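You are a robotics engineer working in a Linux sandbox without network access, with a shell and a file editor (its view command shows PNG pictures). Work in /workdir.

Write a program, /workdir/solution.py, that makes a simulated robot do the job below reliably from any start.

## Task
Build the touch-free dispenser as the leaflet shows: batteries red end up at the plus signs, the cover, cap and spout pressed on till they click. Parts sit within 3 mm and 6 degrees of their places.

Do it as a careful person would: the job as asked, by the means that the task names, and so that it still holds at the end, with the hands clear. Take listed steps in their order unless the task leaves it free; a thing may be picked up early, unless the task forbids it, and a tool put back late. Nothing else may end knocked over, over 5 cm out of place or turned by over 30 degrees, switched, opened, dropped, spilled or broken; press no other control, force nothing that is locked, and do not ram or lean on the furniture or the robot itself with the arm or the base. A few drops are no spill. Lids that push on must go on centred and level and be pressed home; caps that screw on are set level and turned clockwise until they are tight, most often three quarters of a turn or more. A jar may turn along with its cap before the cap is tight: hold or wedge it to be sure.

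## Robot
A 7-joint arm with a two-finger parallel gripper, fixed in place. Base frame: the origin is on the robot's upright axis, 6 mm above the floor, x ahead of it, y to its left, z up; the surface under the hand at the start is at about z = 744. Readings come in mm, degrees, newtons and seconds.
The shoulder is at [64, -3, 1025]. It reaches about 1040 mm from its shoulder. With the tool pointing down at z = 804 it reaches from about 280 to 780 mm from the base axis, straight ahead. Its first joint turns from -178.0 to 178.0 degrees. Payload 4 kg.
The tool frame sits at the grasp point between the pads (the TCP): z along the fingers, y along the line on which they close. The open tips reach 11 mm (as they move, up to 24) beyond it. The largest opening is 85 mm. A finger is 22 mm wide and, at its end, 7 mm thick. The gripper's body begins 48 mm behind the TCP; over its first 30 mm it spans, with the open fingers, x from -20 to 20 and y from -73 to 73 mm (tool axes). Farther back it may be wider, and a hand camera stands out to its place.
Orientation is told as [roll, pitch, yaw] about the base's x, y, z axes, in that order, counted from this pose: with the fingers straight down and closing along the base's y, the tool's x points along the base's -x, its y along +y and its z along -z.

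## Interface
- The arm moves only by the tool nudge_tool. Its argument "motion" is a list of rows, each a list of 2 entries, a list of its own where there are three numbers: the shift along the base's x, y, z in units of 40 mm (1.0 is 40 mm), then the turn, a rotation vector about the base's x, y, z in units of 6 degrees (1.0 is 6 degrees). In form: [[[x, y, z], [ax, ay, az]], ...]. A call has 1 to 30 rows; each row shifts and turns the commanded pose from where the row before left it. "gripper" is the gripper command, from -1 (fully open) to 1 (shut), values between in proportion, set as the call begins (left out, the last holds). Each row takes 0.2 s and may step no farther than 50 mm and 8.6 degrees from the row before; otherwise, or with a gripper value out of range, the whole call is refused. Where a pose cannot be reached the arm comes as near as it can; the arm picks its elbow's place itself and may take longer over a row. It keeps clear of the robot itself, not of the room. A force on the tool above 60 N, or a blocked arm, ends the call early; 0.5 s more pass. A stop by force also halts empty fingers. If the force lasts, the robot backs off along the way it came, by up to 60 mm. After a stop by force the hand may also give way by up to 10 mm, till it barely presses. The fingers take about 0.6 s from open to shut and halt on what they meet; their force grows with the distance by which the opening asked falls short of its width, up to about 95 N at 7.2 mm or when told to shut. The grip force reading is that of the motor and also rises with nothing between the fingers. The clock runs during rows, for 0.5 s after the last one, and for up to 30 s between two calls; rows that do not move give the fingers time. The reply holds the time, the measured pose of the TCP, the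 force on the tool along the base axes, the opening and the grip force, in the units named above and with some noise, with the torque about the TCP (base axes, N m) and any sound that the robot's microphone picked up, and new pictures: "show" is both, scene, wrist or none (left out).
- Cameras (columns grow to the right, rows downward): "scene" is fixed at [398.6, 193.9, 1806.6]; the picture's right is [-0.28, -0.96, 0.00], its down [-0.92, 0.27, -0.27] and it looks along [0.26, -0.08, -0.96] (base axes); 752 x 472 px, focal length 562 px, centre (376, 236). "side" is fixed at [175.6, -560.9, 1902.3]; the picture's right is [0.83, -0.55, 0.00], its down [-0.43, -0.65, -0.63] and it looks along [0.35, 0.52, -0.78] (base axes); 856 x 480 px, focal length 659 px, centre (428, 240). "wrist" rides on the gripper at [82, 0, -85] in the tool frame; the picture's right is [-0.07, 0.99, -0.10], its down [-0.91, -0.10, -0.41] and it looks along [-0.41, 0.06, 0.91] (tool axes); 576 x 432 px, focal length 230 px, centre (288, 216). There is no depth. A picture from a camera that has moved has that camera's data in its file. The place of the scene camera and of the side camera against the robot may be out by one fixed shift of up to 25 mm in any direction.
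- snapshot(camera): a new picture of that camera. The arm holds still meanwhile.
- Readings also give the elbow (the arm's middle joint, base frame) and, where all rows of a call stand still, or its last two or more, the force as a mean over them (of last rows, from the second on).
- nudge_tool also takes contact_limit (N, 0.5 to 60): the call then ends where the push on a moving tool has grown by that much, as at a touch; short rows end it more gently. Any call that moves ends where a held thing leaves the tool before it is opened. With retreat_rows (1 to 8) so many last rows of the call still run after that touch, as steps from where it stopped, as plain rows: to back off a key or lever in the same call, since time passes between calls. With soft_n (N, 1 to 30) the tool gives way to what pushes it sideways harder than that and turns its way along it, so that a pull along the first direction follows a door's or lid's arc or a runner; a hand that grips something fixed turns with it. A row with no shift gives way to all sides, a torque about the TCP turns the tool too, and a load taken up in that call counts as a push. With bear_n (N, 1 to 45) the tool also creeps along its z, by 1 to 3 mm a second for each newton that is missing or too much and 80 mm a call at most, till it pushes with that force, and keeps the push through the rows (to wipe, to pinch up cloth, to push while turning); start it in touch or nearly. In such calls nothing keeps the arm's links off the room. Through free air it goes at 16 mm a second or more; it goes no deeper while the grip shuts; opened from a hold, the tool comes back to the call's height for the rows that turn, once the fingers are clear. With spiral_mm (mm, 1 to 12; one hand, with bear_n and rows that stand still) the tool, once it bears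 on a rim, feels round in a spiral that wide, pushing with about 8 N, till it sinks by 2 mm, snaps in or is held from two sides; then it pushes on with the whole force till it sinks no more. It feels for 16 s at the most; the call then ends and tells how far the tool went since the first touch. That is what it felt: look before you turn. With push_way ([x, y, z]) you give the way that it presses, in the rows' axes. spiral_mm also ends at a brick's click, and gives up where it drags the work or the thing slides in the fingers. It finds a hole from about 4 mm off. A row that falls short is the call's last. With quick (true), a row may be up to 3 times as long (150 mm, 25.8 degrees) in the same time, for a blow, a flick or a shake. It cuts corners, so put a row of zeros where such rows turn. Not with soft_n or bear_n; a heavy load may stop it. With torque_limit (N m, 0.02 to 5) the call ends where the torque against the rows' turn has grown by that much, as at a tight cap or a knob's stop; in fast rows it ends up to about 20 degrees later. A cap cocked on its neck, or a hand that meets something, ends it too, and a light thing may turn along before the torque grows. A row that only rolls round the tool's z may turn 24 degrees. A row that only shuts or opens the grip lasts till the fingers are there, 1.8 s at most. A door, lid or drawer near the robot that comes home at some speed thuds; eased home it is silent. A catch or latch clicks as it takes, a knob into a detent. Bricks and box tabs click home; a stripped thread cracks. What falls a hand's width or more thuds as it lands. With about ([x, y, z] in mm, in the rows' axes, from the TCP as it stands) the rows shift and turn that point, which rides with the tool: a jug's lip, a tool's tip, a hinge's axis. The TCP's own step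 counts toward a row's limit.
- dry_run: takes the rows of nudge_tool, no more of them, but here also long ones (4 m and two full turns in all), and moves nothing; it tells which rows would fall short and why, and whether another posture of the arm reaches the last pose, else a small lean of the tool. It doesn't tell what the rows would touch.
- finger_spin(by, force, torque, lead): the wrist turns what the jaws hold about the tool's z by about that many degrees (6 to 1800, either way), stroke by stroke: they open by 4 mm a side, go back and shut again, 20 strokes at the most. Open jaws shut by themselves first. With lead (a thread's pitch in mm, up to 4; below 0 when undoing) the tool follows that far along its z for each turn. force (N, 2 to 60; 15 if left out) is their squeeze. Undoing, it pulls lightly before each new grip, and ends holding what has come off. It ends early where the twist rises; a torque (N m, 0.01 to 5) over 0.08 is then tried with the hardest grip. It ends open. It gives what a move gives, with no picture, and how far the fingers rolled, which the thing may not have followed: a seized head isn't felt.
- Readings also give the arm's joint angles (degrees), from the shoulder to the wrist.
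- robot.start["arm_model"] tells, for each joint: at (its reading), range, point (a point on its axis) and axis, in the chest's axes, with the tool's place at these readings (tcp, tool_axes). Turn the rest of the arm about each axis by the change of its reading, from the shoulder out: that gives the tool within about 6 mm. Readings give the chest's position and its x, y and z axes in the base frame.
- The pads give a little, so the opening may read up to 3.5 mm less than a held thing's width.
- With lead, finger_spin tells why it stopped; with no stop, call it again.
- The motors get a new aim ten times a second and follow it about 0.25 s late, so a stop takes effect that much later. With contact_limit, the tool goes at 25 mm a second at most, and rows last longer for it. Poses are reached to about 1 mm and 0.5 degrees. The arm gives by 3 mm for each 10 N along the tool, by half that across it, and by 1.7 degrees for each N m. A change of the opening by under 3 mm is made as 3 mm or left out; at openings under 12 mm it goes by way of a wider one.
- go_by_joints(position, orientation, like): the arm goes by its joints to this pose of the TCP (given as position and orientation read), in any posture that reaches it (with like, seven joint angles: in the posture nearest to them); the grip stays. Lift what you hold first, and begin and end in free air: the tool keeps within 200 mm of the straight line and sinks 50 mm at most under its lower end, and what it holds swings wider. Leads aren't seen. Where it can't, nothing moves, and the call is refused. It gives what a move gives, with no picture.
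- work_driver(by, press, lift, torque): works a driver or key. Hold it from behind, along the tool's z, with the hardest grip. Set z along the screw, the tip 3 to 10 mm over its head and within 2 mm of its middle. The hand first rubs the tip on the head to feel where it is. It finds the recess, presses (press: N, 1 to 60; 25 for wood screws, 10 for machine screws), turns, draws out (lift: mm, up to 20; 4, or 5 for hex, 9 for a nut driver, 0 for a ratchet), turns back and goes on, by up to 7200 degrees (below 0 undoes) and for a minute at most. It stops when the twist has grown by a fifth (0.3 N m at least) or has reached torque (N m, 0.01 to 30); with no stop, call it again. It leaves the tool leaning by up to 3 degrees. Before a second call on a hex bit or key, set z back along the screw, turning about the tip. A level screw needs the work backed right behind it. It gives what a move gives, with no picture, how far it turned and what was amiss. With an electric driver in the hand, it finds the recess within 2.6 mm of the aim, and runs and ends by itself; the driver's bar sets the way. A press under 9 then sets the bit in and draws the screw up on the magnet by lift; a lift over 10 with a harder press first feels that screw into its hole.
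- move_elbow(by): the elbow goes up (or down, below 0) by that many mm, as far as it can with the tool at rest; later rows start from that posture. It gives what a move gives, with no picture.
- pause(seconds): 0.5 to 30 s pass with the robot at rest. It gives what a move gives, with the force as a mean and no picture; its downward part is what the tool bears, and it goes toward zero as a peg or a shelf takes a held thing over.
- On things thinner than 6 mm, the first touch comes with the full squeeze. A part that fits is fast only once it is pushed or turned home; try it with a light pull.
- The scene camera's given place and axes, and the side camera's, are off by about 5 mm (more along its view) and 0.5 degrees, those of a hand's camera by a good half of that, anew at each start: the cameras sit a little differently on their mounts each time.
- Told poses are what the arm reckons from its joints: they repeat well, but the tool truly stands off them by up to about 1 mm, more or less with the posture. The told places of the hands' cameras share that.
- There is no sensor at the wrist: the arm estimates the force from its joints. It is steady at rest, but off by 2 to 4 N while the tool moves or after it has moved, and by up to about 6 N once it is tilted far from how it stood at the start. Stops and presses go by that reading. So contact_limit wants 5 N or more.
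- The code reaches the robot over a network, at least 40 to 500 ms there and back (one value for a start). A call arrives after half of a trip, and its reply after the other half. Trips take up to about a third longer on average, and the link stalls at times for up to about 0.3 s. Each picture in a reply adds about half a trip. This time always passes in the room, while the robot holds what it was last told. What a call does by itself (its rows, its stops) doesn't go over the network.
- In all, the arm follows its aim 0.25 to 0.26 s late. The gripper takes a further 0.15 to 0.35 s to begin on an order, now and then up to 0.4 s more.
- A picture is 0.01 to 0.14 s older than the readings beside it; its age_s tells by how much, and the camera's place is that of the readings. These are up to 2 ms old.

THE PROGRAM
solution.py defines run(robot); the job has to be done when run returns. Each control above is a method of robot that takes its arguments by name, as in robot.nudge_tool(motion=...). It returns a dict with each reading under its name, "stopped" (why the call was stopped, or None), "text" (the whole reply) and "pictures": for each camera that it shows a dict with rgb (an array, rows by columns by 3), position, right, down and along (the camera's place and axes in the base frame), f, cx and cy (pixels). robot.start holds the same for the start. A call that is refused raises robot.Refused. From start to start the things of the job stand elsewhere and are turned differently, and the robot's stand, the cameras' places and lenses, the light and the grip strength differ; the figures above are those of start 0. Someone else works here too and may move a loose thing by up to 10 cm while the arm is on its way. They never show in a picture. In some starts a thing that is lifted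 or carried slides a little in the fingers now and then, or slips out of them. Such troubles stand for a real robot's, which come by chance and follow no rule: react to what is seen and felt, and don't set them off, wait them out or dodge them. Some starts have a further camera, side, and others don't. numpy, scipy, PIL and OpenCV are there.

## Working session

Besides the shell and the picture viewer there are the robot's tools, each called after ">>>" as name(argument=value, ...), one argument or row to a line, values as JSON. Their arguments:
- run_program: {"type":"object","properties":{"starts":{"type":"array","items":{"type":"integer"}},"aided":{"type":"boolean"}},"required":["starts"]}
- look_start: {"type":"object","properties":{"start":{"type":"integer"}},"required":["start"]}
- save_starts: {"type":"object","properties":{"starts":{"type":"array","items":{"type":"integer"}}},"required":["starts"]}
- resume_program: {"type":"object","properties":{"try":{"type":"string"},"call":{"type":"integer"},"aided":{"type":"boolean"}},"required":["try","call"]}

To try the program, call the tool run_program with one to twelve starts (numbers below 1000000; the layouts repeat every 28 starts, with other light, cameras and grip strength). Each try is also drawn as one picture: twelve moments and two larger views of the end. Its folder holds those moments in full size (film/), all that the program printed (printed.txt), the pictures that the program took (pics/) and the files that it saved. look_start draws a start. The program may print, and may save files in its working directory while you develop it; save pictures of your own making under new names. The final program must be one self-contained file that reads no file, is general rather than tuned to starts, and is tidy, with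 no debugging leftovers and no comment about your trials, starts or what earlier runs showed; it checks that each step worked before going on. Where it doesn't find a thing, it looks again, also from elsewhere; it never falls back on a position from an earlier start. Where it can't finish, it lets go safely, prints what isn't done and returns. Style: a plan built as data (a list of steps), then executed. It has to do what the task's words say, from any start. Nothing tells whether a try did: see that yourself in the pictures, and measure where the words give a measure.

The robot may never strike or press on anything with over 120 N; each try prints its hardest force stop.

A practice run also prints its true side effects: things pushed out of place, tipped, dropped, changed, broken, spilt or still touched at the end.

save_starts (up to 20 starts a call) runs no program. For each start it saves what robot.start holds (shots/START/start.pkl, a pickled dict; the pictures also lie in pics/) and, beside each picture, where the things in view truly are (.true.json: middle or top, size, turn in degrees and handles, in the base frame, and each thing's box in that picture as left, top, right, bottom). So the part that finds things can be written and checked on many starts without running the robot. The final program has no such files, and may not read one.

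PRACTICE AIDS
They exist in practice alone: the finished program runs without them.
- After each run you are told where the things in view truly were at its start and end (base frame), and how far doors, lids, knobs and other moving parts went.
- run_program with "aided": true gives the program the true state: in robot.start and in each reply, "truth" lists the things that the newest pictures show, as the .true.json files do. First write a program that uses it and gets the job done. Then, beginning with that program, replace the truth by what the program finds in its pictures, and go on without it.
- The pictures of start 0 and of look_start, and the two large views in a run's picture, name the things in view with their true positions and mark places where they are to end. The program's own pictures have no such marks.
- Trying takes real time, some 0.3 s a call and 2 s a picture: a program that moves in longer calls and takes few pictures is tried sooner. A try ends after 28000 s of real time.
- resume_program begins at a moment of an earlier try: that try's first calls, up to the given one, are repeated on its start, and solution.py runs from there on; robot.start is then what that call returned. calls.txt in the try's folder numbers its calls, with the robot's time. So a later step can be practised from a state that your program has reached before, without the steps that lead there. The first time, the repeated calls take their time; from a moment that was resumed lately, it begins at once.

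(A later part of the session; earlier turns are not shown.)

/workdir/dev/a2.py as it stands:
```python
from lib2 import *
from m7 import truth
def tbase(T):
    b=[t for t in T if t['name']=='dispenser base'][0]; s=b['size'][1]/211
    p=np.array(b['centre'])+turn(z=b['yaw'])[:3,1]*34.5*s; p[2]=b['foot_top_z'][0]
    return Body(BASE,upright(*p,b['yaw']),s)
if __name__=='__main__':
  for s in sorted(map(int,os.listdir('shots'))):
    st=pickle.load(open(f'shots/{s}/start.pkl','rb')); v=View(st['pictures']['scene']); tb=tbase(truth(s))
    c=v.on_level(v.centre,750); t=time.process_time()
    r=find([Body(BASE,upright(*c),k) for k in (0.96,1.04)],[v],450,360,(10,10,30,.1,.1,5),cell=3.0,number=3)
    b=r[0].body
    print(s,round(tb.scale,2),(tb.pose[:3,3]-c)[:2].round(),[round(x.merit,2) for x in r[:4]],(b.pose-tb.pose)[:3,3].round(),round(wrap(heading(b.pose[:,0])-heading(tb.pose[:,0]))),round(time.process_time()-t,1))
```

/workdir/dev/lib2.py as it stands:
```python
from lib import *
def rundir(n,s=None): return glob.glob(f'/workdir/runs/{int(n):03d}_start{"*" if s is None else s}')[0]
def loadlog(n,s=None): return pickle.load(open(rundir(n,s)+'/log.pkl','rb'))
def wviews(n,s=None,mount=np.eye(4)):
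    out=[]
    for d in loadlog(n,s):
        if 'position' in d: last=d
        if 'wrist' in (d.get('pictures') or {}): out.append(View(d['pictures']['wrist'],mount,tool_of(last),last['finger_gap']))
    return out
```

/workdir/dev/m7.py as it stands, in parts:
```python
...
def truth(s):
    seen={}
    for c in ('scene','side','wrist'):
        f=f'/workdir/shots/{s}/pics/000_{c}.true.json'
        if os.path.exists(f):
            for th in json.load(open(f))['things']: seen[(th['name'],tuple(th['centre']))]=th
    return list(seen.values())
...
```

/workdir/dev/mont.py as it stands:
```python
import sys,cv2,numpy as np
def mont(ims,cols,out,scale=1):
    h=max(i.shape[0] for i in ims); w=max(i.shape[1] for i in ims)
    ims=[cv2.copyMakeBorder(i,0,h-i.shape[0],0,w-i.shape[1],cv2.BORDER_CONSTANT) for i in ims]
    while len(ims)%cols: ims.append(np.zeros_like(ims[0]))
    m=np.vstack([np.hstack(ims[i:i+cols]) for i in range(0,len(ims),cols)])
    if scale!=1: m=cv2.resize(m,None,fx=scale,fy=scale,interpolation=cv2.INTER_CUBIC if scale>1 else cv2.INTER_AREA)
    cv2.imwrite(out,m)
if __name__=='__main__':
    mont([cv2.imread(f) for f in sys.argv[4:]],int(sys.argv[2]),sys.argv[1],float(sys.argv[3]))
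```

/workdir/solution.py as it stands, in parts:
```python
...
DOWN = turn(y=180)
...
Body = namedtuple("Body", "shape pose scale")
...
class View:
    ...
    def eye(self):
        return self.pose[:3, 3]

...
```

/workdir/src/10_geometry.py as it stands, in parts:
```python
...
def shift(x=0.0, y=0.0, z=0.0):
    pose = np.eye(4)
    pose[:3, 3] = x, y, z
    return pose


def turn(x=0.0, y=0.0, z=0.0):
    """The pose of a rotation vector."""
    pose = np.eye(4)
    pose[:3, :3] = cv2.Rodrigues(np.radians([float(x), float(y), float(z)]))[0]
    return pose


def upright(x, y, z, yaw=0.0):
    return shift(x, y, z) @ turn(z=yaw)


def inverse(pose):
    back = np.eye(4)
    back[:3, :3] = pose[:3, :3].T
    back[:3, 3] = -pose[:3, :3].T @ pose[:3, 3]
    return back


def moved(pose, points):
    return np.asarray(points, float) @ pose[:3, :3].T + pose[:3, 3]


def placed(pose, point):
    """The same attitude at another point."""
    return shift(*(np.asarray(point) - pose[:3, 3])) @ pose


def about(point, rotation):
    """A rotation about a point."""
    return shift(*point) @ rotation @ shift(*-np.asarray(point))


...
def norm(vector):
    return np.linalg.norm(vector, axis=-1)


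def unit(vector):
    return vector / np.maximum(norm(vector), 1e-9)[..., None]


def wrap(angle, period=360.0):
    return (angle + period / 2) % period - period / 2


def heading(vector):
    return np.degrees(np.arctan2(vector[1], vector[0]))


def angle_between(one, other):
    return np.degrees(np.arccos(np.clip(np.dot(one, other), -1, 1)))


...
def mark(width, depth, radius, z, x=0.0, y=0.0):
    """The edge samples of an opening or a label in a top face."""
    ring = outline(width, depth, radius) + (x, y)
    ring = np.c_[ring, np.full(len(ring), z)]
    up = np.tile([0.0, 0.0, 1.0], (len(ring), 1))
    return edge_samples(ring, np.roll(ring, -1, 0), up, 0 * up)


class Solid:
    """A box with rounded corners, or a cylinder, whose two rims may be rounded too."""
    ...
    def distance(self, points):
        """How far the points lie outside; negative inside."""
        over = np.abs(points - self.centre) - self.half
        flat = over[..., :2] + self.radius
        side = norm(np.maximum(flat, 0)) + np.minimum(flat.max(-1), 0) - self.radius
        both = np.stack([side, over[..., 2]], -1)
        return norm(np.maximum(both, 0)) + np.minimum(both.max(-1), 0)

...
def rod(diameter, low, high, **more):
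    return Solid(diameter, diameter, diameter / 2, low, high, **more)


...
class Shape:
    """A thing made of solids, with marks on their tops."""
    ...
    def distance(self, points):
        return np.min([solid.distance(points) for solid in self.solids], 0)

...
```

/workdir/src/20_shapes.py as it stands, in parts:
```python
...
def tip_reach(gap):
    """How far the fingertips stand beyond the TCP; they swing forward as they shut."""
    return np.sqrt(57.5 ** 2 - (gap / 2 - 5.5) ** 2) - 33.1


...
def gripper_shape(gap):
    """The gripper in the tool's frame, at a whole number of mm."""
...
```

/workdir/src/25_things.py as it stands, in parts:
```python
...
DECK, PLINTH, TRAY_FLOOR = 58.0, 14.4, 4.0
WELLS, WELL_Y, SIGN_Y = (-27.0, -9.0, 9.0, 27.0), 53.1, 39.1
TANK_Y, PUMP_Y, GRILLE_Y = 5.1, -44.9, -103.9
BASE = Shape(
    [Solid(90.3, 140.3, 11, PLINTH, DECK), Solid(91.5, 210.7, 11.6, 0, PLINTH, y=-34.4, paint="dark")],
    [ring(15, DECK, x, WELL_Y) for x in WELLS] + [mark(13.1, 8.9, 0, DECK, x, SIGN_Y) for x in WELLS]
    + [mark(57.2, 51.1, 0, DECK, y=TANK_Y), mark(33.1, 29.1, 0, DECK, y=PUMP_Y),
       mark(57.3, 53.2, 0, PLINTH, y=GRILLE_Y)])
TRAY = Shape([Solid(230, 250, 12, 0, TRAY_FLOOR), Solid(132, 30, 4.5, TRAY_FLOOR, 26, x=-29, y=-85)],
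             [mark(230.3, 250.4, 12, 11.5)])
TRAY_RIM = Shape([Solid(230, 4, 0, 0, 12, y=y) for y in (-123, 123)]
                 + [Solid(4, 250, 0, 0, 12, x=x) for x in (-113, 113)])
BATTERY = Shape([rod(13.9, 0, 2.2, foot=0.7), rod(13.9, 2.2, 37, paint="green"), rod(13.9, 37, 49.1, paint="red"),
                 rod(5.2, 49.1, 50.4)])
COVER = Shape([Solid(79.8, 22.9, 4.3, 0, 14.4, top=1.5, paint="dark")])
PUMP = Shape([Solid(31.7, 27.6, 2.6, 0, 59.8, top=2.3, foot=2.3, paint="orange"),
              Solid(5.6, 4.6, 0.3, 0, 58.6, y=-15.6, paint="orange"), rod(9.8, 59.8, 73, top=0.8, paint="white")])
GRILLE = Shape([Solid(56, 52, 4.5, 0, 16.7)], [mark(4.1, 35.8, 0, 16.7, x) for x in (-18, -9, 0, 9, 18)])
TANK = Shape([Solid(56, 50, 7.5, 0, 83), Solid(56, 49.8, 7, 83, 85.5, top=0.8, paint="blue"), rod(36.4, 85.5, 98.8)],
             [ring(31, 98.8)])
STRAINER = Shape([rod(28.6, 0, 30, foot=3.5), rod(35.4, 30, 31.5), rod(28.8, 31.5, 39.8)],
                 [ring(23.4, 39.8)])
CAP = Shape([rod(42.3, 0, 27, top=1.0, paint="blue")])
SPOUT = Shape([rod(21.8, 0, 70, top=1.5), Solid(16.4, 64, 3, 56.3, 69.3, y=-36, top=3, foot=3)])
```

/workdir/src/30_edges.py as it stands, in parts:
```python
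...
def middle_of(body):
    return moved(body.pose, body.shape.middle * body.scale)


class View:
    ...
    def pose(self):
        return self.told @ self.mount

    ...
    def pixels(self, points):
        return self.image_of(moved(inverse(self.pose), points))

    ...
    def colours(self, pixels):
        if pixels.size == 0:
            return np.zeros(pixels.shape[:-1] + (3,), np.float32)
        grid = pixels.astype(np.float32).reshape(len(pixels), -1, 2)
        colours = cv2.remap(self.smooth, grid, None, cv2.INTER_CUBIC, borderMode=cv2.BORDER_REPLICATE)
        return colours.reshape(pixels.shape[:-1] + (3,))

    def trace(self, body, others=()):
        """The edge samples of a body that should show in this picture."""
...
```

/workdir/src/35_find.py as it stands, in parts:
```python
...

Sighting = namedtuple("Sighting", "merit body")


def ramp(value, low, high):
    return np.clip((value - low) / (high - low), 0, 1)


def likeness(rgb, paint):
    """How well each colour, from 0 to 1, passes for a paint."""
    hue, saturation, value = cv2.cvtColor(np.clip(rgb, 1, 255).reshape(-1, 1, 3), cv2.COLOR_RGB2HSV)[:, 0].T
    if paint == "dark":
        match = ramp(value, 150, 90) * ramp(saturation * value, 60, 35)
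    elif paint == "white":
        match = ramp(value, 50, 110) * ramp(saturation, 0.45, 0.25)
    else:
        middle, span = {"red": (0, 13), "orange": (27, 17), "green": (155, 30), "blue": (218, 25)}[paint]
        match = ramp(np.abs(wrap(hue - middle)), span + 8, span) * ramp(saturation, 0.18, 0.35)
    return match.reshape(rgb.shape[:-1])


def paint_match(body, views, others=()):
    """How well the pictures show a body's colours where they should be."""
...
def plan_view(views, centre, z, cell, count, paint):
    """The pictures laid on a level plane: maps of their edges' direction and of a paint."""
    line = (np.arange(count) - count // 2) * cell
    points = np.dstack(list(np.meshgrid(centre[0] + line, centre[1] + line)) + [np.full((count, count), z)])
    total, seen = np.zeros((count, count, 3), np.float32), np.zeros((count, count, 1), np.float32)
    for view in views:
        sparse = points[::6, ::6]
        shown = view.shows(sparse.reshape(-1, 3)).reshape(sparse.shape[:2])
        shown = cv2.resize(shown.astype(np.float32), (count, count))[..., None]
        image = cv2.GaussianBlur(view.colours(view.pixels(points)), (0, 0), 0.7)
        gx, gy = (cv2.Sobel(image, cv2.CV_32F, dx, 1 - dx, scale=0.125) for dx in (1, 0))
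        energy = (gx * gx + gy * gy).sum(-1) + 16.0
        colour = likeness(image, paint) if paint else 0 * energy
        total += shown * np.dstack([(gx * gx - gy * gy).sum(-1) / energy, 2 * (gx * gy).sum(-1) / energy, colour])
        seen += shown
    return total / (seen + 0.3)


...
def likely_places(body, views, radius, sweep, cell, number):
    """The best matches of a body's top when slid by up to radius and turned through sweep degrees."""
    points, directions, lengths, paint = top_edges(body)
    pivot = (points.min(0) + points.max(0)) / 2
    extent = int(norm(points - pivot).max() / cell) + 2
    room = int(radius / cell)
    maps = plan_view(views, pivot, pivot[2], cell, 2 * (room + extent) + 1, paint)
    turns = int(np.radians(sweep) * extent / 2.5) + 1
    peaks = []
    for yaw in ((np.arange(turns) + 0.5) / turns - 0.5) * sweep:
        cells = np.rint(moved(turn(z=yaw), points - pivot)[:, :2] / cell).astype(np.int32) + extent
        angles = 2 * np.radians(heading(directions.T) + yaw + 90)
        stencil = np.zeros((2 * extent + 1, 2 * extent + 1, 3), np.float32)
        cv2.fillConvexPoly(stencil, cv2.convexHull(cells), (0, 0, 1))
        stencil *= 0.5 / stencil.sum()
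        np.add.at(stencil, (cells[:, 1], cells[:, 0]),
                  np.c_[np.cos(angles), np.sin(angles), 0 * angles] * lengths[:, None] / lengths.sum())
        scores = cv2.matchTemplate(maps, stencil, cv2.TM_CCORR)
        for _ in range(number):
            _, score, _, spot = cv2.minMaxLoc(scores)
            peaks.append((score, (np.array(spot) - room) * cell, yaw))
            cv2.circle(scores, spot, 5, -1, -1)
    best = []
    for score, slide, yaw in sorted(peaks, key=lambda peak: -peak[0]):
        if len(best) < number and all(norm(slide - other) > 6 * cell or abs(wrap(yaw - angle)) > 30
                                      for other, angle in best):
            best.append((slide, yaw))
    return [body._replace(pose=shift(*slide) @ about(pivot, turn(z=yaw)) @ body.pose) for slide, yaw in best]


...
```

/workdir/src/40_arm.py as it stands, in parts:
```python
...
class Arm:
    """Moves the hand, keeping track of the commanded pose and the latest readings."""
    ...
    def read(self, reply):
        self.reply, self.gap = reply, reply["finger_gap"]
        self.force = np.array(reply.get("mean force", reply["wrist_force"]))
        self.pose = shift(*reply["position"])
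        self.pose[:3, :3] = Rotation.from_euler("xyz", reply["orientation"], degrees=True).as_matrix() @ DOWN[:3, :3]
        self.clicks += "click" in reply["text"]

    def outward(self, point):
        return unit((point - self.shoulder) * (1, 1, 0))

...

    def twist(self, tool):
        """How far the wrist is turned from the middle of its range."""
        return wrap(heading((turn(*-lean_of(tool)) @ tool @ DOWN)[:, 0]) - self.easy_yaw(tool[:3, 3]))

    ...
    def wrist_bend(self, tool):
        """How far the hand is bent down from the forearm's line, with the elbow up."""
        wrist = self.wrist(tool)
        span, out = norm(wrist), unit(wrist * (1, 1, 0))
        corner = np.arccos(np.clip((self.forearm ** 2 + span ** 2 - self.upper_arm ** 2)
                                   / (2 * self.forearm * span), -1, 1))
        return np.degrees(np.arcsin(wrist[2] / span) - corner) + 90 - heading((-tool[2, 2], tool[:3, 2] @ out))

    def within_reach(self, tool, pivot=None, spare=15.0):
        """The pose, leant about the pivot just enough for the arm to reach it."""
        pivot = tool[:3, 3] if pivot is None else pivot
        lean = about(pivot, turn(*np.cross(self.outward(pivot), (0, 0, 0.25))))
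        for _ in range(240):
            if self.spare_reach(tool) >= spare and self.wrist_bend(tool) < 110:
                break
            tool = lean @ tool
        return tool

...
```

```bash
cd /workdir && cat > dev/a9.py <<'E'
import lib
from lib2 import *
old=lib.likeness
def spy(rgb,paint):
    h=cv2.cvtColor(np.clip(rgb,1,255).reshape(-1,1,3),cv2.COLOR_RGB2HSV)[:,0]; h[:,0]=wrap(h[:,0]-120)+120; h[:,1]*=100
    print(paint,len(h),np.percentile(h,[15,50,85],axis=0).T.round().astype(int).tolist(),end=' ')
    return old(rgb,paint)
lib.likeness=spy
for s in (1,2,3,4,5,8,12,14):
    m,b,k,tr,f=pickle.load(open(f'v/fit{s}.pkl','rb')); vs=wviews(11,s,m); L=loadlog(11,s); O=[Body(TRAY,tr,k)]
    for sh,p in [(BATTERY,f[7]),(BATTERY,f[9]),(COVER,f[6]),(CAP,f[3])]:
        paint_match(Body(sh,p,k),vs[7:10],O)
        if sh is not COVER: print()
E
python dev/a9.py
```

```text
green 68 [[124, 138, 146], [29, 39, 55], [76, 94, 109]] 
green 41 [[91, 103, 131], [25, 29, 39], [53, 68, 76]] red 152 [[-6, -2, 5], [53, 65, 72], [103, 144, 177]] 
dark 412 [[57, 185, 193], [10, 15, 17], [56, 67, 82]] blue 332 [[213, 214, 216], [41, 53, 69], [81, 190, 219]] 
green 93 [[115, 147, 158], [20, 29, 41], [46, 58, 76]] 
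green 75 [[86, 131, 150], [18, 24, 37], [33, 45, 66]] red 167 [[8, 11, 16], [53, 63, 72], [68, 101, 148]] 
dark 321 [[83, 206, 209], [11, 20, 23], [66, 74, 87]] blue 332 [[211, 212, 214], [37, 50, 64], [86, 206, 209]] 
green 75 [[103, 136, 149], [19, 25, 36], [49, 63, 75]] 
green 45 [[58, 84, 126], [20, 23, 30], [44, 57, 66]] red 160 [[7, 10, 14], [60, 71, 75], [86, 128, 152]] 
dark 412 [[30, 212, 231], [7, 11, 22], [51, 61, 69]] blue 318 [[221, 224, 230], [33, 50, 63], [80, 195, 218]] 
green 69 [[139, 149, 158], [29, 35, 45], [32, 39, 47]] 
green 40 [[91, 115, 141], [22, 26, 33], [22, 28, 35]] red 153 [[11, 15, 21], [54, 65, 72], [41, 65, 87]] 
dark 328 [[90, 199, 203], [16, 25, 27], [34, 36, 40]] blue 318 [[217, 218, 218], [43, 52, 63], [43, 111, 119]] 
green 54 [[150, 160, 165], [24, 36, 48], [65, 77, 88]] 
green 36 [[86, 132, 145], [15, 17, 26], [50, 56, 68]] red 153 [[3, 7, 13], [44, 55, 62], [76, 108, 143]] 
dark 503 [[106, 202, 208], [7, 20, 26], [51, 64, 77]] blue 388 [[220, 221, 222], [38, 49, 61], [84, 175, 225]] 
green 75 [[141, 151, 157], [26, 34, 42], [56, 65, 78]] 
green 44 [[90, 132, 144], [18, 24, 33], [42, 50, 58]] red 160 [[5, 8, 12], [53, 62, 69], [80, 105, 151]] 
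dark 307 [[205, 211, 213], [10, 18, 20], [58, 71, 75]] blue 311 [[217, 218, 219], [43, 57, 63], [89, 199, 215]] 
green 74 [[101, 127, 144], [27, 32, 43], [55, 68, 87]] 
green 45 [[72, 95, 132], [28, 32, 38], [39, 55, 68]] red 165 [[8, 11, 16], [63, 75, 81], [82, 129, 161]] 
dark 426 [[38, 100, 149], [4, 7, 27], [54, 59, 79]] blue 367 [[210, 213, 216], [26, 41, 55], [76, 170, 186]] 
green 58 [[113, 142, 154], [21, 29, 46], [76, 88, 103]] 
green 39 [[52, 95, 125], [21, 24, 30], [53, 63, 71]] red 153 [[5, 8, 13], [58, 69, 73], [101, 140, 183]] 
dark 377 [[36, 218, 231], [5, 12, 15], [57, 73, 93]] blue 325 [[222, 225, 229], [31, 48, 56], [79, 204, 215]] 
```

```bash
cd /workdir && python - <<'E'
p='src/35_find.py'; s=open(p).read()
a=s.index('        middle, span = {'); b=s.index('    return match.reshape')
s=s[:a]+'''        middle, span, vivid = HUES[paint]
        match = ramp(np.abs(wrap(hue - middle)), span * 1.5, span) * ramp(saturation, vivid * 0.65, vivid)
'''+s[b:]
s=s.replace('''Sighting = namedtuple("Sighting", "merit body")
''','''Sighting = namedtuple("Sighting", "merit body")
HUES = {"red": (6, 14, 0.45), "orange": (24, 14, 0.52), "green": (135, 50, 0.18), "blue": (218, 22, 0.32)}
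''')
open(p,'w').write(s)
E
(python dev/a5.py 1 2 3 4 > v/o1.txt & python dev/a5.py 5 8 12 14 > v/o2.txt; wait); cat v/o1.txt v/o2.txt | grep -v 'base\|tray' | sed 's/np.float64//g;s/np.float32//g;s/[()]//g' | sed 's/\] \[.*//' | paste - - - - -
```

```text
   pump cartridge 0.9 0.89 0.9 [0.5, 0.43	   battery 0.91 0.93 0.91 [0.64, 0.56	   battery 0.9 0.88 0.9 [0.64, 0.56	   battery 0.87 1.0 0.87 [0.64, 0.56	   battery 0.87 0.97 0.87 [0.64, 0.56
   pump cartridge 0.91 0.8 0.91 [0.55, 0.33	   battery 0.96 0.81 0.96 [0.6, 0.44	   battery 0.93 0.94 0.93 [0.6, 0.44	   battery 0.89 0.87 0.89 [0.6, 0.44	   battery 0.85 0.98 0.85 [0.6, 0.44
   pump cartridge 0.95 0.83 0.95 [0.58, 0.48	   battery 0.94 0.69 0.93 [0.6, 0.53	   battery 0.91 0.97 0.91 [0.6, 0.53	   battery 0.87 0.64 0.82 [0.6, 0.53	   battery 0.95 0.57 0.8 [0.6, 0.53
   pump cartridge 0.91 0.79 0.91 [0.53, 0.41	   battery 0.96 0.9 0.96 [0.66, 0.62	   battery 0.96 0.84 0.96 [0.66, 0.62	   battery 0.82 1.0 0.82 [0.66, 0.62	   battery 0.78 1.0 0.78 [0.66, 0.62
   pump cartridge 0.89 0.73 0.89 [0.53, 0.22	   battery 0.95 0.71 0.95 [0.62, 0.51	   battery 0.94 1.0 0.94 [0.62, 0.51	   battery 0.9 0.97 0.9 [0.62, 0.51	   battery 0.93 0.61 0.84 [0.62, 0.51
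   pump cartridge 0.9 0.81 0.9 [0.51, 0.5	   battery 0.97 0.9 0.97 [0.58, 0.51	   battery 0.94 0.82 0.94 [0.58, 0.51	   battery 0.88 0.99 0.88 [0.58, 0.51	   battery 0.89 1.0 0.58 [0.58, 0.51
   pump cartridge 0.89 0.89 0.89 [0.47, 0.43	   battery 0.93 1.0 0.93 [0.56, 0.53	   battery 0.92 0.85 0.92 [0.56, 0.53	   battery 0.92 0.74 0.92 [0.56, 0.53	   battery 0.88 1.0 0.88 [0.56, 0.53
   pump cartridge 0.92 0.84 0.92 [0.58, 0.47	   battery 0.96 0.73 0.96 [0.63, 0.49	   battery 0.89 0.99 0.89 [0.63, 0.49	   battery 0.97 0.62 0.88 [0.63, 0.49	   battery 0.88 0.99 0.7 [0.63, 0.49
```

```bash
cd /workdir && cat > dev/a10.py <<'E'
from lib2 import *
L=loadlog(11,2); st=L[0]
print(st['arm_model']['range']); print(np.array(st['arm_model']['point']))
print(L[3]['text'][:900])
print([ (k,type(v).__name__) for k,v in L[3].items()])
E
python dev/a10.py; cat runs/011_start2/calls.txt | head -5 | cut -c1-200
```

```text
[[-175.0, 175.0], [-126.0, 126.0], [-175.0, 175.0], [2.0, 145.0], [-175.0, 175.0], [-117.0, 117.0], [-175.0, 175.0]]
[[  60.     0.  -128.4]
 [  58.4   -5.1    0. ]
 [ 109.4  -27.4  203. ]
 [ 158.9  -38.3  407.3]
 [ 316.7   81.5  342.1]
 [ 398.4  139.8  308.4]
 [ 398.8  140.2  140.9]]
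t: 13.2
position: [600.2, 22.1, 993.7]
orientation: [-0.2, -0.2, -178.3]
wrist_force: [0.6, 0.1, 0.2]
ft_torque: [0.06, 0.0, 0.05]
finger_gap: 85.3
gripper_force: 0.1
joint angles: [5.8, 33.9, 6.7, 69.2, -4.0, 77.3, 2.4]
elbow: [294.9, 17.9, 1374.0]
joints allow a turn about the tool's z of: [210.0, -210.0]
chest position: [0.1, -0.1, 1025.0]
chest axes: [[1.0, 0.0, 0.0], [0.0, 1.0, 0.0], [0.0, 0.0, 1.0]]
[('stopped', 'NoneType'), ('text', 'str'), ('t', 'float'), ('position', 'list'), ('orientation', 'list'), ('wrist_force', 'list'), ('ft_torque', 'list'), ('finger_gap', 'float'), ('gripper_force', 'float'), ('joint angles', 'list'), ('elbow', 'list'), ("joints allow a turn about the tool's z of", 'list'), ('chest position', 'list'), ('chest axes', 'list'), ('truth', 'list'), ('pictures', 'dict')]
1 8.2 s go_by_joints
2 9.0 s nudge_tool
3 13.2 s nudge_tool
4 14.0 s nudge_tool
5 20.5 s nudge_tool
```

```bash
cd /workdir && python - <<'E'
p='src/25_things.py'; s=open(p).read()
s=s.replace('rod(13.9, 0, 2.2, foot=0.7), rod(13.9, 2.2, 37, paint="green"), rod(13.9, 37, 49.1, paint="red"),\n                 rod(5.2, 49.1, 50.4)','rod(13.9, 0, 2.2, foot=0.7, paint="pale"), rod(13.9, 2.2, 37, paint="green"),\n                 rod(13.9, 37, 49.1, paint="red"), rod(5.2, 49.1, 50.4)').replace('paint="white"','paint="pale"')
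s+='''
# A kind of part looks alike in so many turns about its z. Each of its holds is a solid
# that the pads may squeeze, with the yaw at which they then close along y.
Kind = namedtuple("Kind", "name shape turns holds")
ROUND = 24
KINDS = {kind.name: kind for kind in [
    Kind("tank", TANK, 2, ((TANK.solids[0], 0), (TANK.solids[0], 90),
                           *((TANK.solids[2], yaw) for yaw in range(0, 180, 30)))),
    Kind("spout", SPOUT, 1, ((SPOUT.solids[0], 90), (SPOUT.solids[1], 90))),
    Kind("pump", PUMP, 1, ((PUMP.solids[0], 90),)),
    Kind("cap", CAP, ROUND, ((CAP.solids[0], 0),)),
    Kind("strainer", STRAINER, ROUND, ((STRAINER.solids[2], 0), (STRAINER.solids[0], 0))),
    Kind("grille", GRILLE, 2, ((GRILLE.solids[0], 0), (GRILLE.solids[0], 90))),
    Kind("cover", COVER, 2, ((COVER.solids[0], 0),)),
    Kind("battery", BATTERY, ROUND, ((rod(13.9, 0.5, 49), 0),))]}

# A step takes a part to its seat, a pose in the base's frame. Over the last `stroke` mm the part
# is guided by what it goes into or onto.
Step = namedtuple("Step", "name kind seat stroke clicks")


def plan_for(plus_signs):
    """The leaflet's steps, given which battery wells bear a plus sign."""
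    red_down = about(BATTERY.middle, turn(x=180))
    return [
        *(Step(f"battery {number + 1}", KINDS["battery"],
               shift(x, WELL_Y, 18) @ (np.eye(4) if plus else red_down), 40, False)
          for number, (x, plus) in enumerate(zip(WELLS, plus_signs))),
        Step("cover", KINDS["cover"], shift(0, WELL_Y, DECK), 11, True),
        Step("pump", KINDS["pump"], shift(0, PUMP_Y, 14), 44, False),
        Step("grille", KINDS["grille"], shift(0, GRILLE_Y, 5), 9.5, False),
        Step("tank", KINDS["tank"], shift(0, TANK_Y, 28), 30, False),
        Step("strainer", KINDS["strainer"], shift(0, TANK_Y, 96.8), 30, False),
        Step("cap", KINDS["cap"], shift(0, TANK_Y, 113.5), 23, True),
        Step("spout", KINDS["spout"], shift(0, PUMP_Y, 74), 13, True)]
'''
open(p,'w').write(s)

p='src/10_geometry.py'; s=open(p).read()
s=s.replace('''def unit(vector):''','''def dot(one, other):
    return (np.asarray(one) * other).sum(-1)


def unit(vector):''')
s=s.replace("np.clip(np.dot(one, other), -1, 1)","np.clip(dot(one, other), -1, 1)")
s=s.replace("np.arctan2(vector[1], vector[0])","np.arctan2(vector[..., 1], vector[..., 0])")
s=s.replace('''def wrap(angle''','''def ramp(value, low, high):
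    return np.clip((value - low) / (high - low), 0, 1)


def wrap(angle''')
open(p,'w').write(s)
p='src/35_find.py'; s=open(p).read()
s=s.replace('''def ramp(value, low, high):
    return np.clip((value - low) / (high - low), 0, 1)


''','').replace("heading(directions.T)","heading(directions)")
s=s.replace('''    elif paint == "white":
        match = ramp(value, 50, 110) * ramp(saturation, 0.45, 0.25)''','''    elif paint == "pale":
        match = ramp(saturation, 0.6, 0.4)''')
open(p,'w').write(s)

p='src/40_arm.py'; s=open(p).read()
a=s.index('    def twist(self'); b=s.index('    def within_reach')
s=s[:a]+'''    def twist(self, tools):
        """How far the hand is turned from its easy yaw. Like the next three, it also takes a stack of poses."""
        side, along = tools[..., :3, 0], tools[..., :3, 2]
        levelled = side + side[..., 2:] / (1.0001 - along[..., 2:]) * (along + (0, 0, -1))
        return wrap(heading(levelled) - heading(self.outward(tools[..., :3, 3])))

    def wrist(self, tools):
        return tools[..., :3, 3] - self.hand_length * tools[..., :3, 2] - self.shoulder

    def spare_reach(self, tools):
        return self.upper_arm + self.forearm - norm(self.wrist(tools))

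    def wrist_angles(self, tools):
        """The forearm's roll, the wrist's bend and the hand's roll, with the elbow up."""
        wrist, along = self.wrist(tools), tools[..., :3, 2]
        span, out = norm(wrist), unit(wrist * (1, 1, 0))
        slope = np.arcsin(wrist[..., 2] / span) - np.arccos(
            np.clip((self.forearm ** 2 + span ** 2 - self.upper_arm ** 2) / (2 * self.forearm * span), -1, 1))
        forearm = out * np.cos(slope)[..., None] + np.sin(slope)[..., None] * (0, 0, 1)
        hinge, twist = unit(np.cross(along, forearm)), self.twist(tools)
        roll = np.degrees(np.arctan2(-dot(hinge, tools[..., :3, 0]), dot(hinge, tools[..., :3, 1])))
        return angle_between(hinge, np.cross(out, (0, 0, 1))), angle_between(forearm, along), twist + wrap(roll - twist)

    def strain(self, tools):
        """A cost for each pose that grows as the arm nears its limits, and is infinite beyond them."""
        swivel, bend, roll = self.wrist_angles(tools)
        spare, winding = self.spare_reach(tools), np.maximum(np.abs(roll), np.abs(self.twist(tools)))
        lean = angle_between(tools[..., :3, 2], (0, 0, -1))
        cost = (lean / 25) ** 2 + lean / 60 + 3 * ramp(spare, 40, 0) ** 2 + ramp(winding, 100, 175) ** 2
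        cost = cost + ramp(bend, 45, 20) + ramp(bend, 100, 112)
        return np.where((spare > 5) & (bend > 20) & (bend < 112) & (swivel < 100) & (winding < 172) & (lean < 73),
                        cost, np.inf)

'''+s[b:]
s=s.replace("self.wrist_bend(tool) < 110","self.wrist_angles(tool)[1] < 113")
open(p,'w').write(s)
E
cat > src/45_grips.py <<'E'


# ----------------------------------------------------------- choosing a grip

Grips = namedtuple("Grips", "poses widths costs")
Reaches = namedtuple("Reaches", "costs tools")
PICK_PLAY, RELEASE_PLAY = 10.0, 7.0


@functools.cache
def grips_of(kind, scale):
    """The ways to hold a kind of part: tool poses in its frame, and a cost for how slight each hold is."""
    grips = []
    for solid, yaw in kind.holds:
        frame = upright(*solid.centre * scale, yaw)
        across, width, height = solid.half[[1, 0, 2] if yaw == 90 else [0, 1, 2]] * scale
        flat = across - solid.radius * scale
        face = np.array([(x, 0, z) for x in np.linspace(-flat, flat, int(flat) | 1)
                         for z in np.linspace(-height, height, int(height * 1.5) + 2)])
        bulges = moved(inverse(frame), kind.shape.edges[:, :3] * scale)
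        bulges = bulges[np.abs(bulges[:, 1]) > width + 0.5]
        anchors = np.array([(0, 0, z) for z in np.linspace(3 - height, height - 3, int(height / 6) + 2)])
        pad_points = np.array([(x, 0, tip_reach(2 * width) - depth) for x in (0, -5, 5) for depth in (3, 4, 6, 8, 12)])
        for flip, tilt in itertools.product((0, 180), range(-180, 180, 6)):
            attitude = turn(y=tilt) @ turn(z=flip) @ DOWN
            origins = (anchors @ attitude[:3, :3])[:, None] - pad_points
            origins = origins.reshape(-1, 1, 3)
            touch, bulge = (points @ attitude[:3, :3] - origins - (0, 0, tip_reach(2 * width)) for points in (face, bulges))
            on_pad = (np.abs(touch[..., 0]) < 11) & (touch[..., 2] < 0.01) & (touch[..., 2] > -36)
            centres = (touch * on_pad[..., None]).sum(1) / on_pad.sum(1)[:, None]
            spreads = np.sqrt((norm(touch - centres[:, None]) ** 2 * on_pad).sum(1) / on_pad.sum(1))
            depths = np.where(on_pad, -touch[..., 2], 0).max(1)
            costs = (4 / spreads) ** 2 + (9 / depths) ** 2 + (centres[:, 0] / 10) ** 2 + norm(solid.centre[:2]) / 12
            free = ~((np.abs(bulge[..., 0]) < 12) & (bulge[..., 2] < 0.9)).any(1)
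            grips += [(frame @ attitude @ shift(*origin[0]), 2 * width, cost)
                      for origin, cost in zip(origins[free], costs[free]) if cost < 9]
    return Grips(*map(np.array, zip(*grips)))


@functools.cache
def hand_points(width, play):
    """Points on the hand as it opens round a width, with the extra berth that each one wants."""
    gripper, tip = gripper_shape(round(width + play)), tip_reach(round(width + play))
    points = np.vstack([gripper.edges[:, :3], WRIST.edges[:, :3]])
    berths = 4 * ramp(tip - points[:, 2], 30, 90)
    cells = np.c_[np.rint(points / (2.5 + 4 * berths.round())[:, None]), berths.round()]
    kept = np.unique(cells, axis=0, return_index=True)[1]
    kept = kept[np.minimum(gripper.distance(points[kept]), WRIST.distance(points[kept])) > -0.5]
    kept = kept[np.argsort(-points[kept, 2], kind="stable")]
    return points[kept] + (0, 0, tip_reach(width - 3) - tip), berths[kept]


class Room:
    """The free space above the bodies round a point, for a hand that comes straight down."""

    CELL, HALF, AMPLE = 0.5, 200.0, 5.0

    def __init__(self, centre, floor, bodies):
        self.corner, self.floor = np.asarray(centre[:2]) - self.HALF, floor
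        blocks = [moved(body.pose, solid.corners * body.scale) for body in bodies for solid in body.shape.solids]
        self.known = cv2.convexHull(np.vstack(blocks)[:, :2].astype(np.float32))[:, 0]
        free = np.ones((int(2 * self.HALF / self.CELL),) * 2, np.uint8)
        tops, layers = [np.inf], [np.full_like(free, 255)]
        for block in sorted(blocks, key=lambda block: -block[:, 2].max()):
            cells = np.rint(((block[:, :2] - self.corner) / self.CELL - 0.5) * 8).astype(np.int32)
            cv2.fillConvexPoly(free, cv2.convexHull(cells), 0, shift=3)
            tops.append(block[:, 2].max())
            layers.append(cv2.convertScaleAbs(cv2.distanceTransform(free, cv2.DIST_L2, 3).clip(0, 50), alpha=5))
        self.tops, self.layers = np.array(tops[::-1]), np.array(layers[::-1])

    def clearance(self, points, berths=0.0):
        """How far each point stays, sideways, from whatever stands as high as it."""
        cells = np.clip((points[..., :2] - self.corner) / self.CELL, 0, self.layers.shape[1] - 1).astype(int)
        heights = points[..., 2] - berths - 0.8
        gaps = self.layers[np.searchsorted(self.tops, heights), cells[..., 1], cells[..., 0]] * (self.CELL / 5)
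        return np.where(heights > self.floor, gaps - berths, 0.0)

    def trespass(self, points):
        """How far the low points stray from the known bodies, to where other things may stand."""
        sides = unit(np.roll(self.known, -1, 0) - self.known)[:, ::-1] * (1, -1)
        beyond = (points[..., :2] @ sides.T - dot(sides, self.known)).max(-1) - 40
        return np.clip(np.minimum(beyond, self.floor + 140 - points[..., 2]), 0, None)

    def crowding(self, tools, width, play):
        """A cost for each hand pose that grows as it nears something, and is infinite if it touches."""
        points, berths = hand_points(width, play)
        costs, alive = np.full(len(tools), np.inf), np.arange(len(tools))
        for some in (slice(0, 40, 8), slice(0, None, 11), slice(None)):
            spots = points[some] @ tools[alive, :3, :3].transpose(0, 2, 1) + tools[alive, None, :3, 3]
            gaps = self.clearance(spots, berths[some]).min(1)
            alive, spots, gaps = alive[gaps > 1.4], spots[gaps > 1.4], gaps[gaps > 1.4]
        sunk = self.clearance(spots[:, :60:3] - (0, 0, 1.5)).min(1)
        costs[alive] = (2 * ramp(gaps, self.AMPLE, 1) ** 2 + 0.7 * (sunk < 1)
                        + (self.trespass(spots[:, ::11]).max(1) / 25) ** 2)
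        return costs


def reaches_for(arm, kind, body, room, lift, play):
    """For each grip on a resting body, the best hand pose among those that look alike, and its cost."""
    grips = grips_of(kind, body.scale)
    alike = np.array([body.pose @ turn(z=360 * number / kind.turns) for number in range(kind.turns)])
    tools = alike[:, None] @ grips.poses
    costs = np.full(tools.shape[:2], np.inf)
    downward = tools[..., 2, 2] < -0.25
    costs[downward] = np.maximum(arm.strain(tools[downward]), arm.strain(shift(z=lift) @ tools[downward]))
    for width in np.unique(grips.widths):
        some = np.isfinite(costs) & (grips.widths == width)
        costs[some] += np.concatenate([room.crowding(batch, width, play)
                                       for batch in np.array_split(tools[some], some.sum() // 2000 + 1)])
    return Reaches(costs.min(0), tools[costs.argmin(0), np.arange(costs.shape[1])])
E
cat > dev/b1.py <<'E'
from lib2 import *
from m7 import truth
from a2 import tbase
class R: pass
NAME={'soap tank':'tank','dispenser spout':'spout','pump cartridge':'pump','tank cap':'cap','tank strainer':'strainer','drip grille':'grille','battery cover':'cover','battery':'battery'}
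def resting(shape,scale,point,attitude):
    c=moved(attitude,shape.corners*scale); m=moved(attitude,shape.middle*scale)
    return Body(shape,shift(*(np.array(point)-(m[0],m[1],c[:,2].min())))@attitude,scale)
def world(s):
    r=R(); r.start=pickle.load(open(f'shots/{s}/start.pkl','rb')); arm=Arm(r); T=truth(s); b=tbase(T); k=b.scale
    parts=[(KINDS[NAME[t['name']]],resting(KINDS[NAME[t['name']]].shape,k,(*t['centre'][:2],b.pose[2,3]+4*k),turn(z=t['yaw'])@turn(x=180*(t['tilt']>90)))) for t in T if t['name'] in NAME]
    st=[t for t in T if 'strainer' in t['name']][0]; yaw=[t for t in T if 'spout' in t['name']][0]['yaw']
    tt=[t for t in T if 'parts tray' in t['name']]
    c=tt[0]['centre'] if tt else np.array(st['centre'])-moved(turn(z=yaw),(70.8*k,-102.4*k,0))
    tp=upright(c[0],c[1],b.pose[2,3],yaw)
    return arm,b,[Body(TRAY,tp,k),Body(TRAY_RIM,tp,k)],parts
if __name__=='__main__':
  for s in map(int,sys.argv[1:]):
    arm,b,tray,parts=world(s); k=b.scale; done=[]; o=f'{s}:'; t0=time.process_time()
    for step in plan_for([1,0,1,0]):
        goal=Body(step.kind.shape,b.pose@placed(step.seat,step.seat[:3,3]*k),k)
        c=[i for i,(kd,bd) in enumerate(parts) if kd is step.kind and bd.pose[2,2]*goal.pose[2,2]>0]
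        if not c: o+=' miss'; done.append(goal); continue
        body=parts[c[0]][1]
        A=reaches_for(arm,step.kind,body,Room(middle_of(body),b.pose[2,3],[b]+tray+done+[p[1] for p in parts]),28,PICK_PLAY)
        parts.pop(c[0]); done.append(goal)
        B=reaches_for(arm,step.kind,goal,Room(middle_of(goal),b.pose[2,3],[b]+tray+done+[p[1] for p in parts]),step.stroke+10,RELEASE_PLAY)
        G=grips_of(step.kind,k); tot=A.costs+B.costs+G.costs; g=tot.argmin()
        ln=lambda t:angle_between(t[:3,2],(0,0,-1))
        tipz=moved(B.tools[g],(0,0,tip_reach(G.widths[g])))[2]; top=moved(goal.pose,goal.shape.corners*k)[:,2].max()
        o+=f' {step.name[:3]} {tot[g]:.1f}/{ln(A.tools[g]):.0f}/{top-tipz:.0f}' if np.isfinite(tot[g]) else f' {step.name[:3].upper()} X({A.costs.min():.1f},{B.costs.min():.1f})'
    print(o,f'{time.process_time()-t0:.0f}s',flush=True)
E
time python dev/b1.py 0 2
```

```text
0: bat 5.2/0/8 bat 4.4/0/10 bat 5.2/0/8 bat 4.4/0/10 COV X(inf,0.5) pum 1.4/0/25 gri 5.4/0/6 tan 2.4/12/44 str 6.2/0/7 cap 1.1/0/18 spo 0.8/6/35 17s
2: bat 5.7/0/8 bat 5.1/0/7 bat 5.8/0/8 bat 5.1/0/7 cov 3.7/18/7 pum 1.4/0/24 GRI X(inf,inf) tan 1.5/12/47 str 5.7/0/7 cap 1.4/6/22 spo 1.8/12/36 15s
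real	0m32.302s
user	0m31.328s
sys	0m0.996s
```

```bash
cd /workdir && export OMP_NUM_THREADS=1 OPENBLAS_NUM_THREADS=1; (python dev/b1.py $(seq 0 13) > v/o1.txt & python dev/b1.py $(seq 14 27) > v/o2.txt; wait); cat v/o1.txt v/o2.txt | sed 's/bat //g'
```

```text
0: 5.2/0/8 4.4/0/10 5.2/0/8 4.4/0/10 COV X(inf,0.5) pum 1.4/0/25 gri 5.4/0/6 tan 2.4/12/44 str 6.2/0/7 cap 1.1/0/18 spo 0.8/6/35 18s
1: 5.1/0/8 4.4/0/10 5.1/0/8 4.3/0/10 cov 1.3/0/11 pum 1.5/0/25 GRI X(0.1,1.3) tan 2.2/12/43 str 6.3/0/7 cap 1.2/6/22 spo 0.8/6/36 16s
2: 5.7/0/8 5.1/0/7 5.8/0/8 5.1/0/7 cov 3.7/18/7 pum 1.4/0/24 GRI X(inf,inf) tan 1.5/12/47 str 5.7/0/7 cap 1.4/6/22 spo 1.8/12/36 15s
3: 5.8/0/8 5.2/0/7 5.9/0/8 5.6/0/7 cov 3.1/18/7 pum 1.6/0/24 GRI X(1.6,inf) tan 1.5/6/45 str 8.0/0/6 cap 1.4/0/16 spo 2.0/12/45 14s
4: 6.0/0/8 5.4/0/7 6.5/0/8 6.5/6/7 cov 6.8/24/8 pum 1.3/0/24 GRI X(1.9,inf) tan 1.7/12/46 str 5.6/0/7 cap 0.7/0/22 spo 2.3/18/35 14s
5: 6.0/0/8 5.3/0/7 6.0/0/8 5.3/0/7 COV X(inf,0.4) pum 1.3/0/24 GRI X(0.2,inf) tan 1.7/12/43 str 5.6/0/7 cap 0.8/0/22 spo 0.9/6/35 11s
6: 5.1/0/8 4.3/0/10 5.1/0/8 4.3/0/10 cov 4.0/18/8 pum 1.4/0/25 gri 5.2/0/6 tan 1.5/12/46 str 6.3/0/7 cap 1.1/6/24 spo 1.5/12/34 12s
7: 5.8/0/8 4.4/0/10 5.9/0/8 4.4/0/10 cov 1.5/6/11 pum 1.6/0/25 GRI X(inf,1.0) tan 2.0/12/46 str 6.2/0/7 cap 1.0/0/18 spo 1.0/6/35 17s
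8: 5.2/0/8 4.4/0/10 5.2/0/8 4.4/0/10 COV X(inf,0.5) pum 1.5/0/25 GRI X(inf,1.3) tan 1.6/12/44 str 6.2/0/7 cap 0.8/0/24 spo 4.1/24/24 17s
9: 6.3/6/8 5.1/0/10 6.7/6/8 5.4/0/10 COV X(inf,0.8) pum 1.5/0/24 gri 5.0/0/6 tan 1.9/12/44 str 6.5/0/7 cap 1.1/0/23 spo 1.0/6/31 15s
10: 5.1/0/8 4.3/0/10 5.2/0/8 4.3/0/10 cov 3.8/18/7 pum 1.5/0/25 GRI X(0.2,1.7) tan 1.9/12/45 str 6.2/0/7 cap 0.8/0/24 spo 0.9/6/36 17s
11: 5.7/0/8 5.9/0/7 5.9/0/8 5.9/0/7 COV X(inf,0.5) pum 1.7/0/23 GRI X(inf,inf) tan 1.7/12/42 str 7.7/0/6 cap 1.0/0/22 spo 1.1/6/35 14s
12: 5.7/0/8 4.7/0/10 5.3/0/8 4.4/0/10 cov 1.6/0/12 pum 1.5/0/25 gri 4.2/0/6 tan 1.7/12/44 str 6.0/0/7 cap 0.7/0/24 spo 0.9/6/35 16s
13: 6.0/0/8 5.4/0/7 6.0/0/8 5.3/0/7 cov 1.4/0/11 pum 1.5/0/24 GRI X(0.0,inf) tan 1.0/6/43 str 5.7/0/7 cap 1.3/6/22 spo 0.6/0/36 10s
14: 6.8/6/8 7.3/6/8 8.0/6/8 6.7/0/10 cov 3.0/12/10 pum 1.8/0/25 GRI X(1.4,1.3) tan 3.4/24/44 str 6.6/0/7 cap 1.4/0/18 spo 1.5/12/34 16s
15: 5.0/0/8 4.4/0/10 5.2/0/8 4.4/0/10 cov 2.0/0/12 pum 1.6/0/25 gri 4.0/0/6 tan 2.0/12/44 str 6.3/0/7 cap 0.8/0/24 spo 0.9/6/34 16s
16: 5.7/0/8 4.4/0/10 5.9/0/8 4.4/0/10 COV X(inf,0.4) pum 1.4/0/24 GRI X(inf,inf) tan 2.8/18/45 str 6.5/0/7 cap 0.7/0/23 spo 2.1/12/36 15s
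17: 5.8/0/8 4.2/0/10 5.8/0/8 4.2/0/10 cov 14.3/48/5 pum 1.4/0/24 GRI X(0.3,inf) tan 2.0/12/45 str 6.4/0/7 cap 0.8/0/23 spo 0.5/0/36 16s
18: 5.7/0/8 5.2/0/7 5.9/0/8 5.2/0/7 COV X(inf,0.6) pum 1.3/0/24 GRI X(1.4,inf) tan 1.5/12/44 str 5.7/0/7 cap 1.4/6/22 spo 1.9/12/30 14s
19: 5.8/0/8 5.8/0/7 5.8/0/8 5.8/0/7 COV X(inf,0.5) pum 2.1/0/23 GRI X(0.1,inf) tan 2.4/18/42 str 7.5/0/6 cap 0.9/0/22 spo 1.6/6/31 14s
20: 5.6/0/8 5.1/0/7 5.8/0/8 5.1/0/7 COV X(inf,0.4) pum 1.7/0/24 GRI X(1.0,inf) tan 2.5/18/46 str 6.7/0/7 cap 1.3/0/16 spo 2.5/18/36 15s
21: 6.6/6/9 7.9/12/6 8.3/12/7 8.2/12/6 cov 5.5/18/8 pum 1.4/0/25 GRI X(1.2,1.2) tan 3.4/18/45 str 6.8/6/6 cap 1.3/6/23 spo 2.3/18/34 16s
22: 5.8/0/8 6.0/0/7 6.0/0/8 6.0/0/7 COV X(inf,0.6) pum 1.3/0/23 GRI X(0.6,inf) tan 2.0/12/45 str 8.0/0/6 cap 1.2/6/21 spo 1.7/12/36 15s
23: 5.8/0/8 4.4/0/10 5.9/0/8 4.4/0/10 cov 1.5/0/11 pum 2.0/0/25 GRI X(3.1,inf) tan 4.2/18/43 str 6.4/0/7 cap 0.8/0/23 SPO X(0.4,0.4) 16s
24: 6.5/6/8 6.1/0/7 6.4/0/8 5.5/0/7 COV X(inf,0.6) pum 1.7/0/24 GRI X(0.2,inf) tan 2.2/12/46 str 8.0/0/6 cap 0.9/0/22 spo 1.1/6/31 14s
25: 5.8/0/8 5.3/0/7 6.0/0/8 5.3/0/7 cov 1.6/0/11 pum 1.6/0/24 GRI X(0.2,inf) tan 2.4/18/44 str 7.4/0/6 cap 1.3/0/16 spo 0.9/6/35 14s
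26: 5.9/0/8 5.3/0/7 6.0/0/8 5.2/0/7 COV X(inf,0.6) pum 1.3/0/24 GRI X(0.3,inf) tan 2.6/18/40 str 5.6/0/7 cap 0.8/0/22 spo 1.3/6/36 15s
27: 5.9/0/8 4.4/0/10 5.9/0/8 4.4/0/10 cov 8.9/36/5 pum 1.6/0/25 GRI X(2.2,1.3) tan 1.7/12/43 str 6.5/0/7 cap 1.2/0/18 spo 2.3/12/31 11s
```

```bash
cd /workdir && cat > dev/a11.py <<'E'
from lib2 import *
acc={}
for s in (1,2,3,4,5,8,12,14):
    m,b,k,tr,f=pickle.load(open(f'v/fit{s}.pkl','rb')); vs=wviews(11,s,m)
    for name,w,d,y,top,zs in [('grille',57.3,53.2,GRILLE_Y,14.4,np.arange(0,11,.5)),('tank',57.2,51.1,TANK_Y,58,np.arange(15,46,1.)),('pump',33.1,29.1,PUMP_Y,58,np.arange(4,40,1.))]:
        for z in zs:
            sh=Shape([Solid(1,1,0,-50,-49)],[mark(w,d,0,z,y=y)]); B=Body(sh,b,k)
            for v in vs[2:7]:
                t=v.trace(B,[Body(Shape(BASE.solids[:1]),b,k)] if name=='grille' else []); eye=moved(inverse(b),v.eye)/k
                P=t.points+(eye-t.points)*((top-z)/(eye[2]-z)); ok=(abs(P[:,0])<w/2-1.5)&(abs(P[:,1]-y)<d/2-1.5)&(t.features==1)
                g=norm(v.colours(t.pixels[ok]+.6*t.normals[ok])-v.colours(t.pixels[ok]-.6*t.normals[ok]))
                acc.setdefault(name,{}).setdefault(z,[]).extend(g)
for n,a in acc.items(): print(n,' '.join(f'{z:g}:{np.mean(g):.1f}' for z,g in a.items() if len(g)))
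E
python dev/a11.py
```

```text
grille 0:7.6 0.5:7.7 1:7.9 1.5:8.2 2:8.4 2.5:8.7 3:8.9 3.5:9.5 4:10.4 4.5:11.6 5:12.9 5.5:15.1 6:18.1 6.5:20.1 7:21.5 7.5:20.7 8:18.1 8.5:14.8 9:11.3 9.5:8.1 10:6.5 10.5:7.4
tank 15:9.5 16:9.8 17:10.1 18:10.5 19:10.9 20:11.5 21:12.2 22:12.6 23:13.7 24:15.0 25:16.5 26:18.3 27:20.5 28:23.3 29:26.6 30:30.4 31:35.2 32:38.3 33:40.5 34:40.1 35:35.6 36:30.6 37:25.3 38:20.3 39:16.6 40:13.4 41:10.8 42:9.2 43:8.8 44:8.8 45:8.3
pump 4:10.6 5:10.9 6:11.5 7:11.7 8:11.0 9:11.9 10:13.0 11:13.4 12:14.9 13:16.7 14:18.7 15:21.0 16:23.6 17:26.5 18:29.8 19:33.2 20:36.3 21:38.5 22:39.2 23:38.0 24:34.7 25:30.1 26:25.3 27:21.0 28:17.0 29:14.5 30:12.2 31:10.8 32:9.9 33:9.1 34:8.6 35:7.6 36:7.7 37:7.8 38:7.8 39:8.1
```

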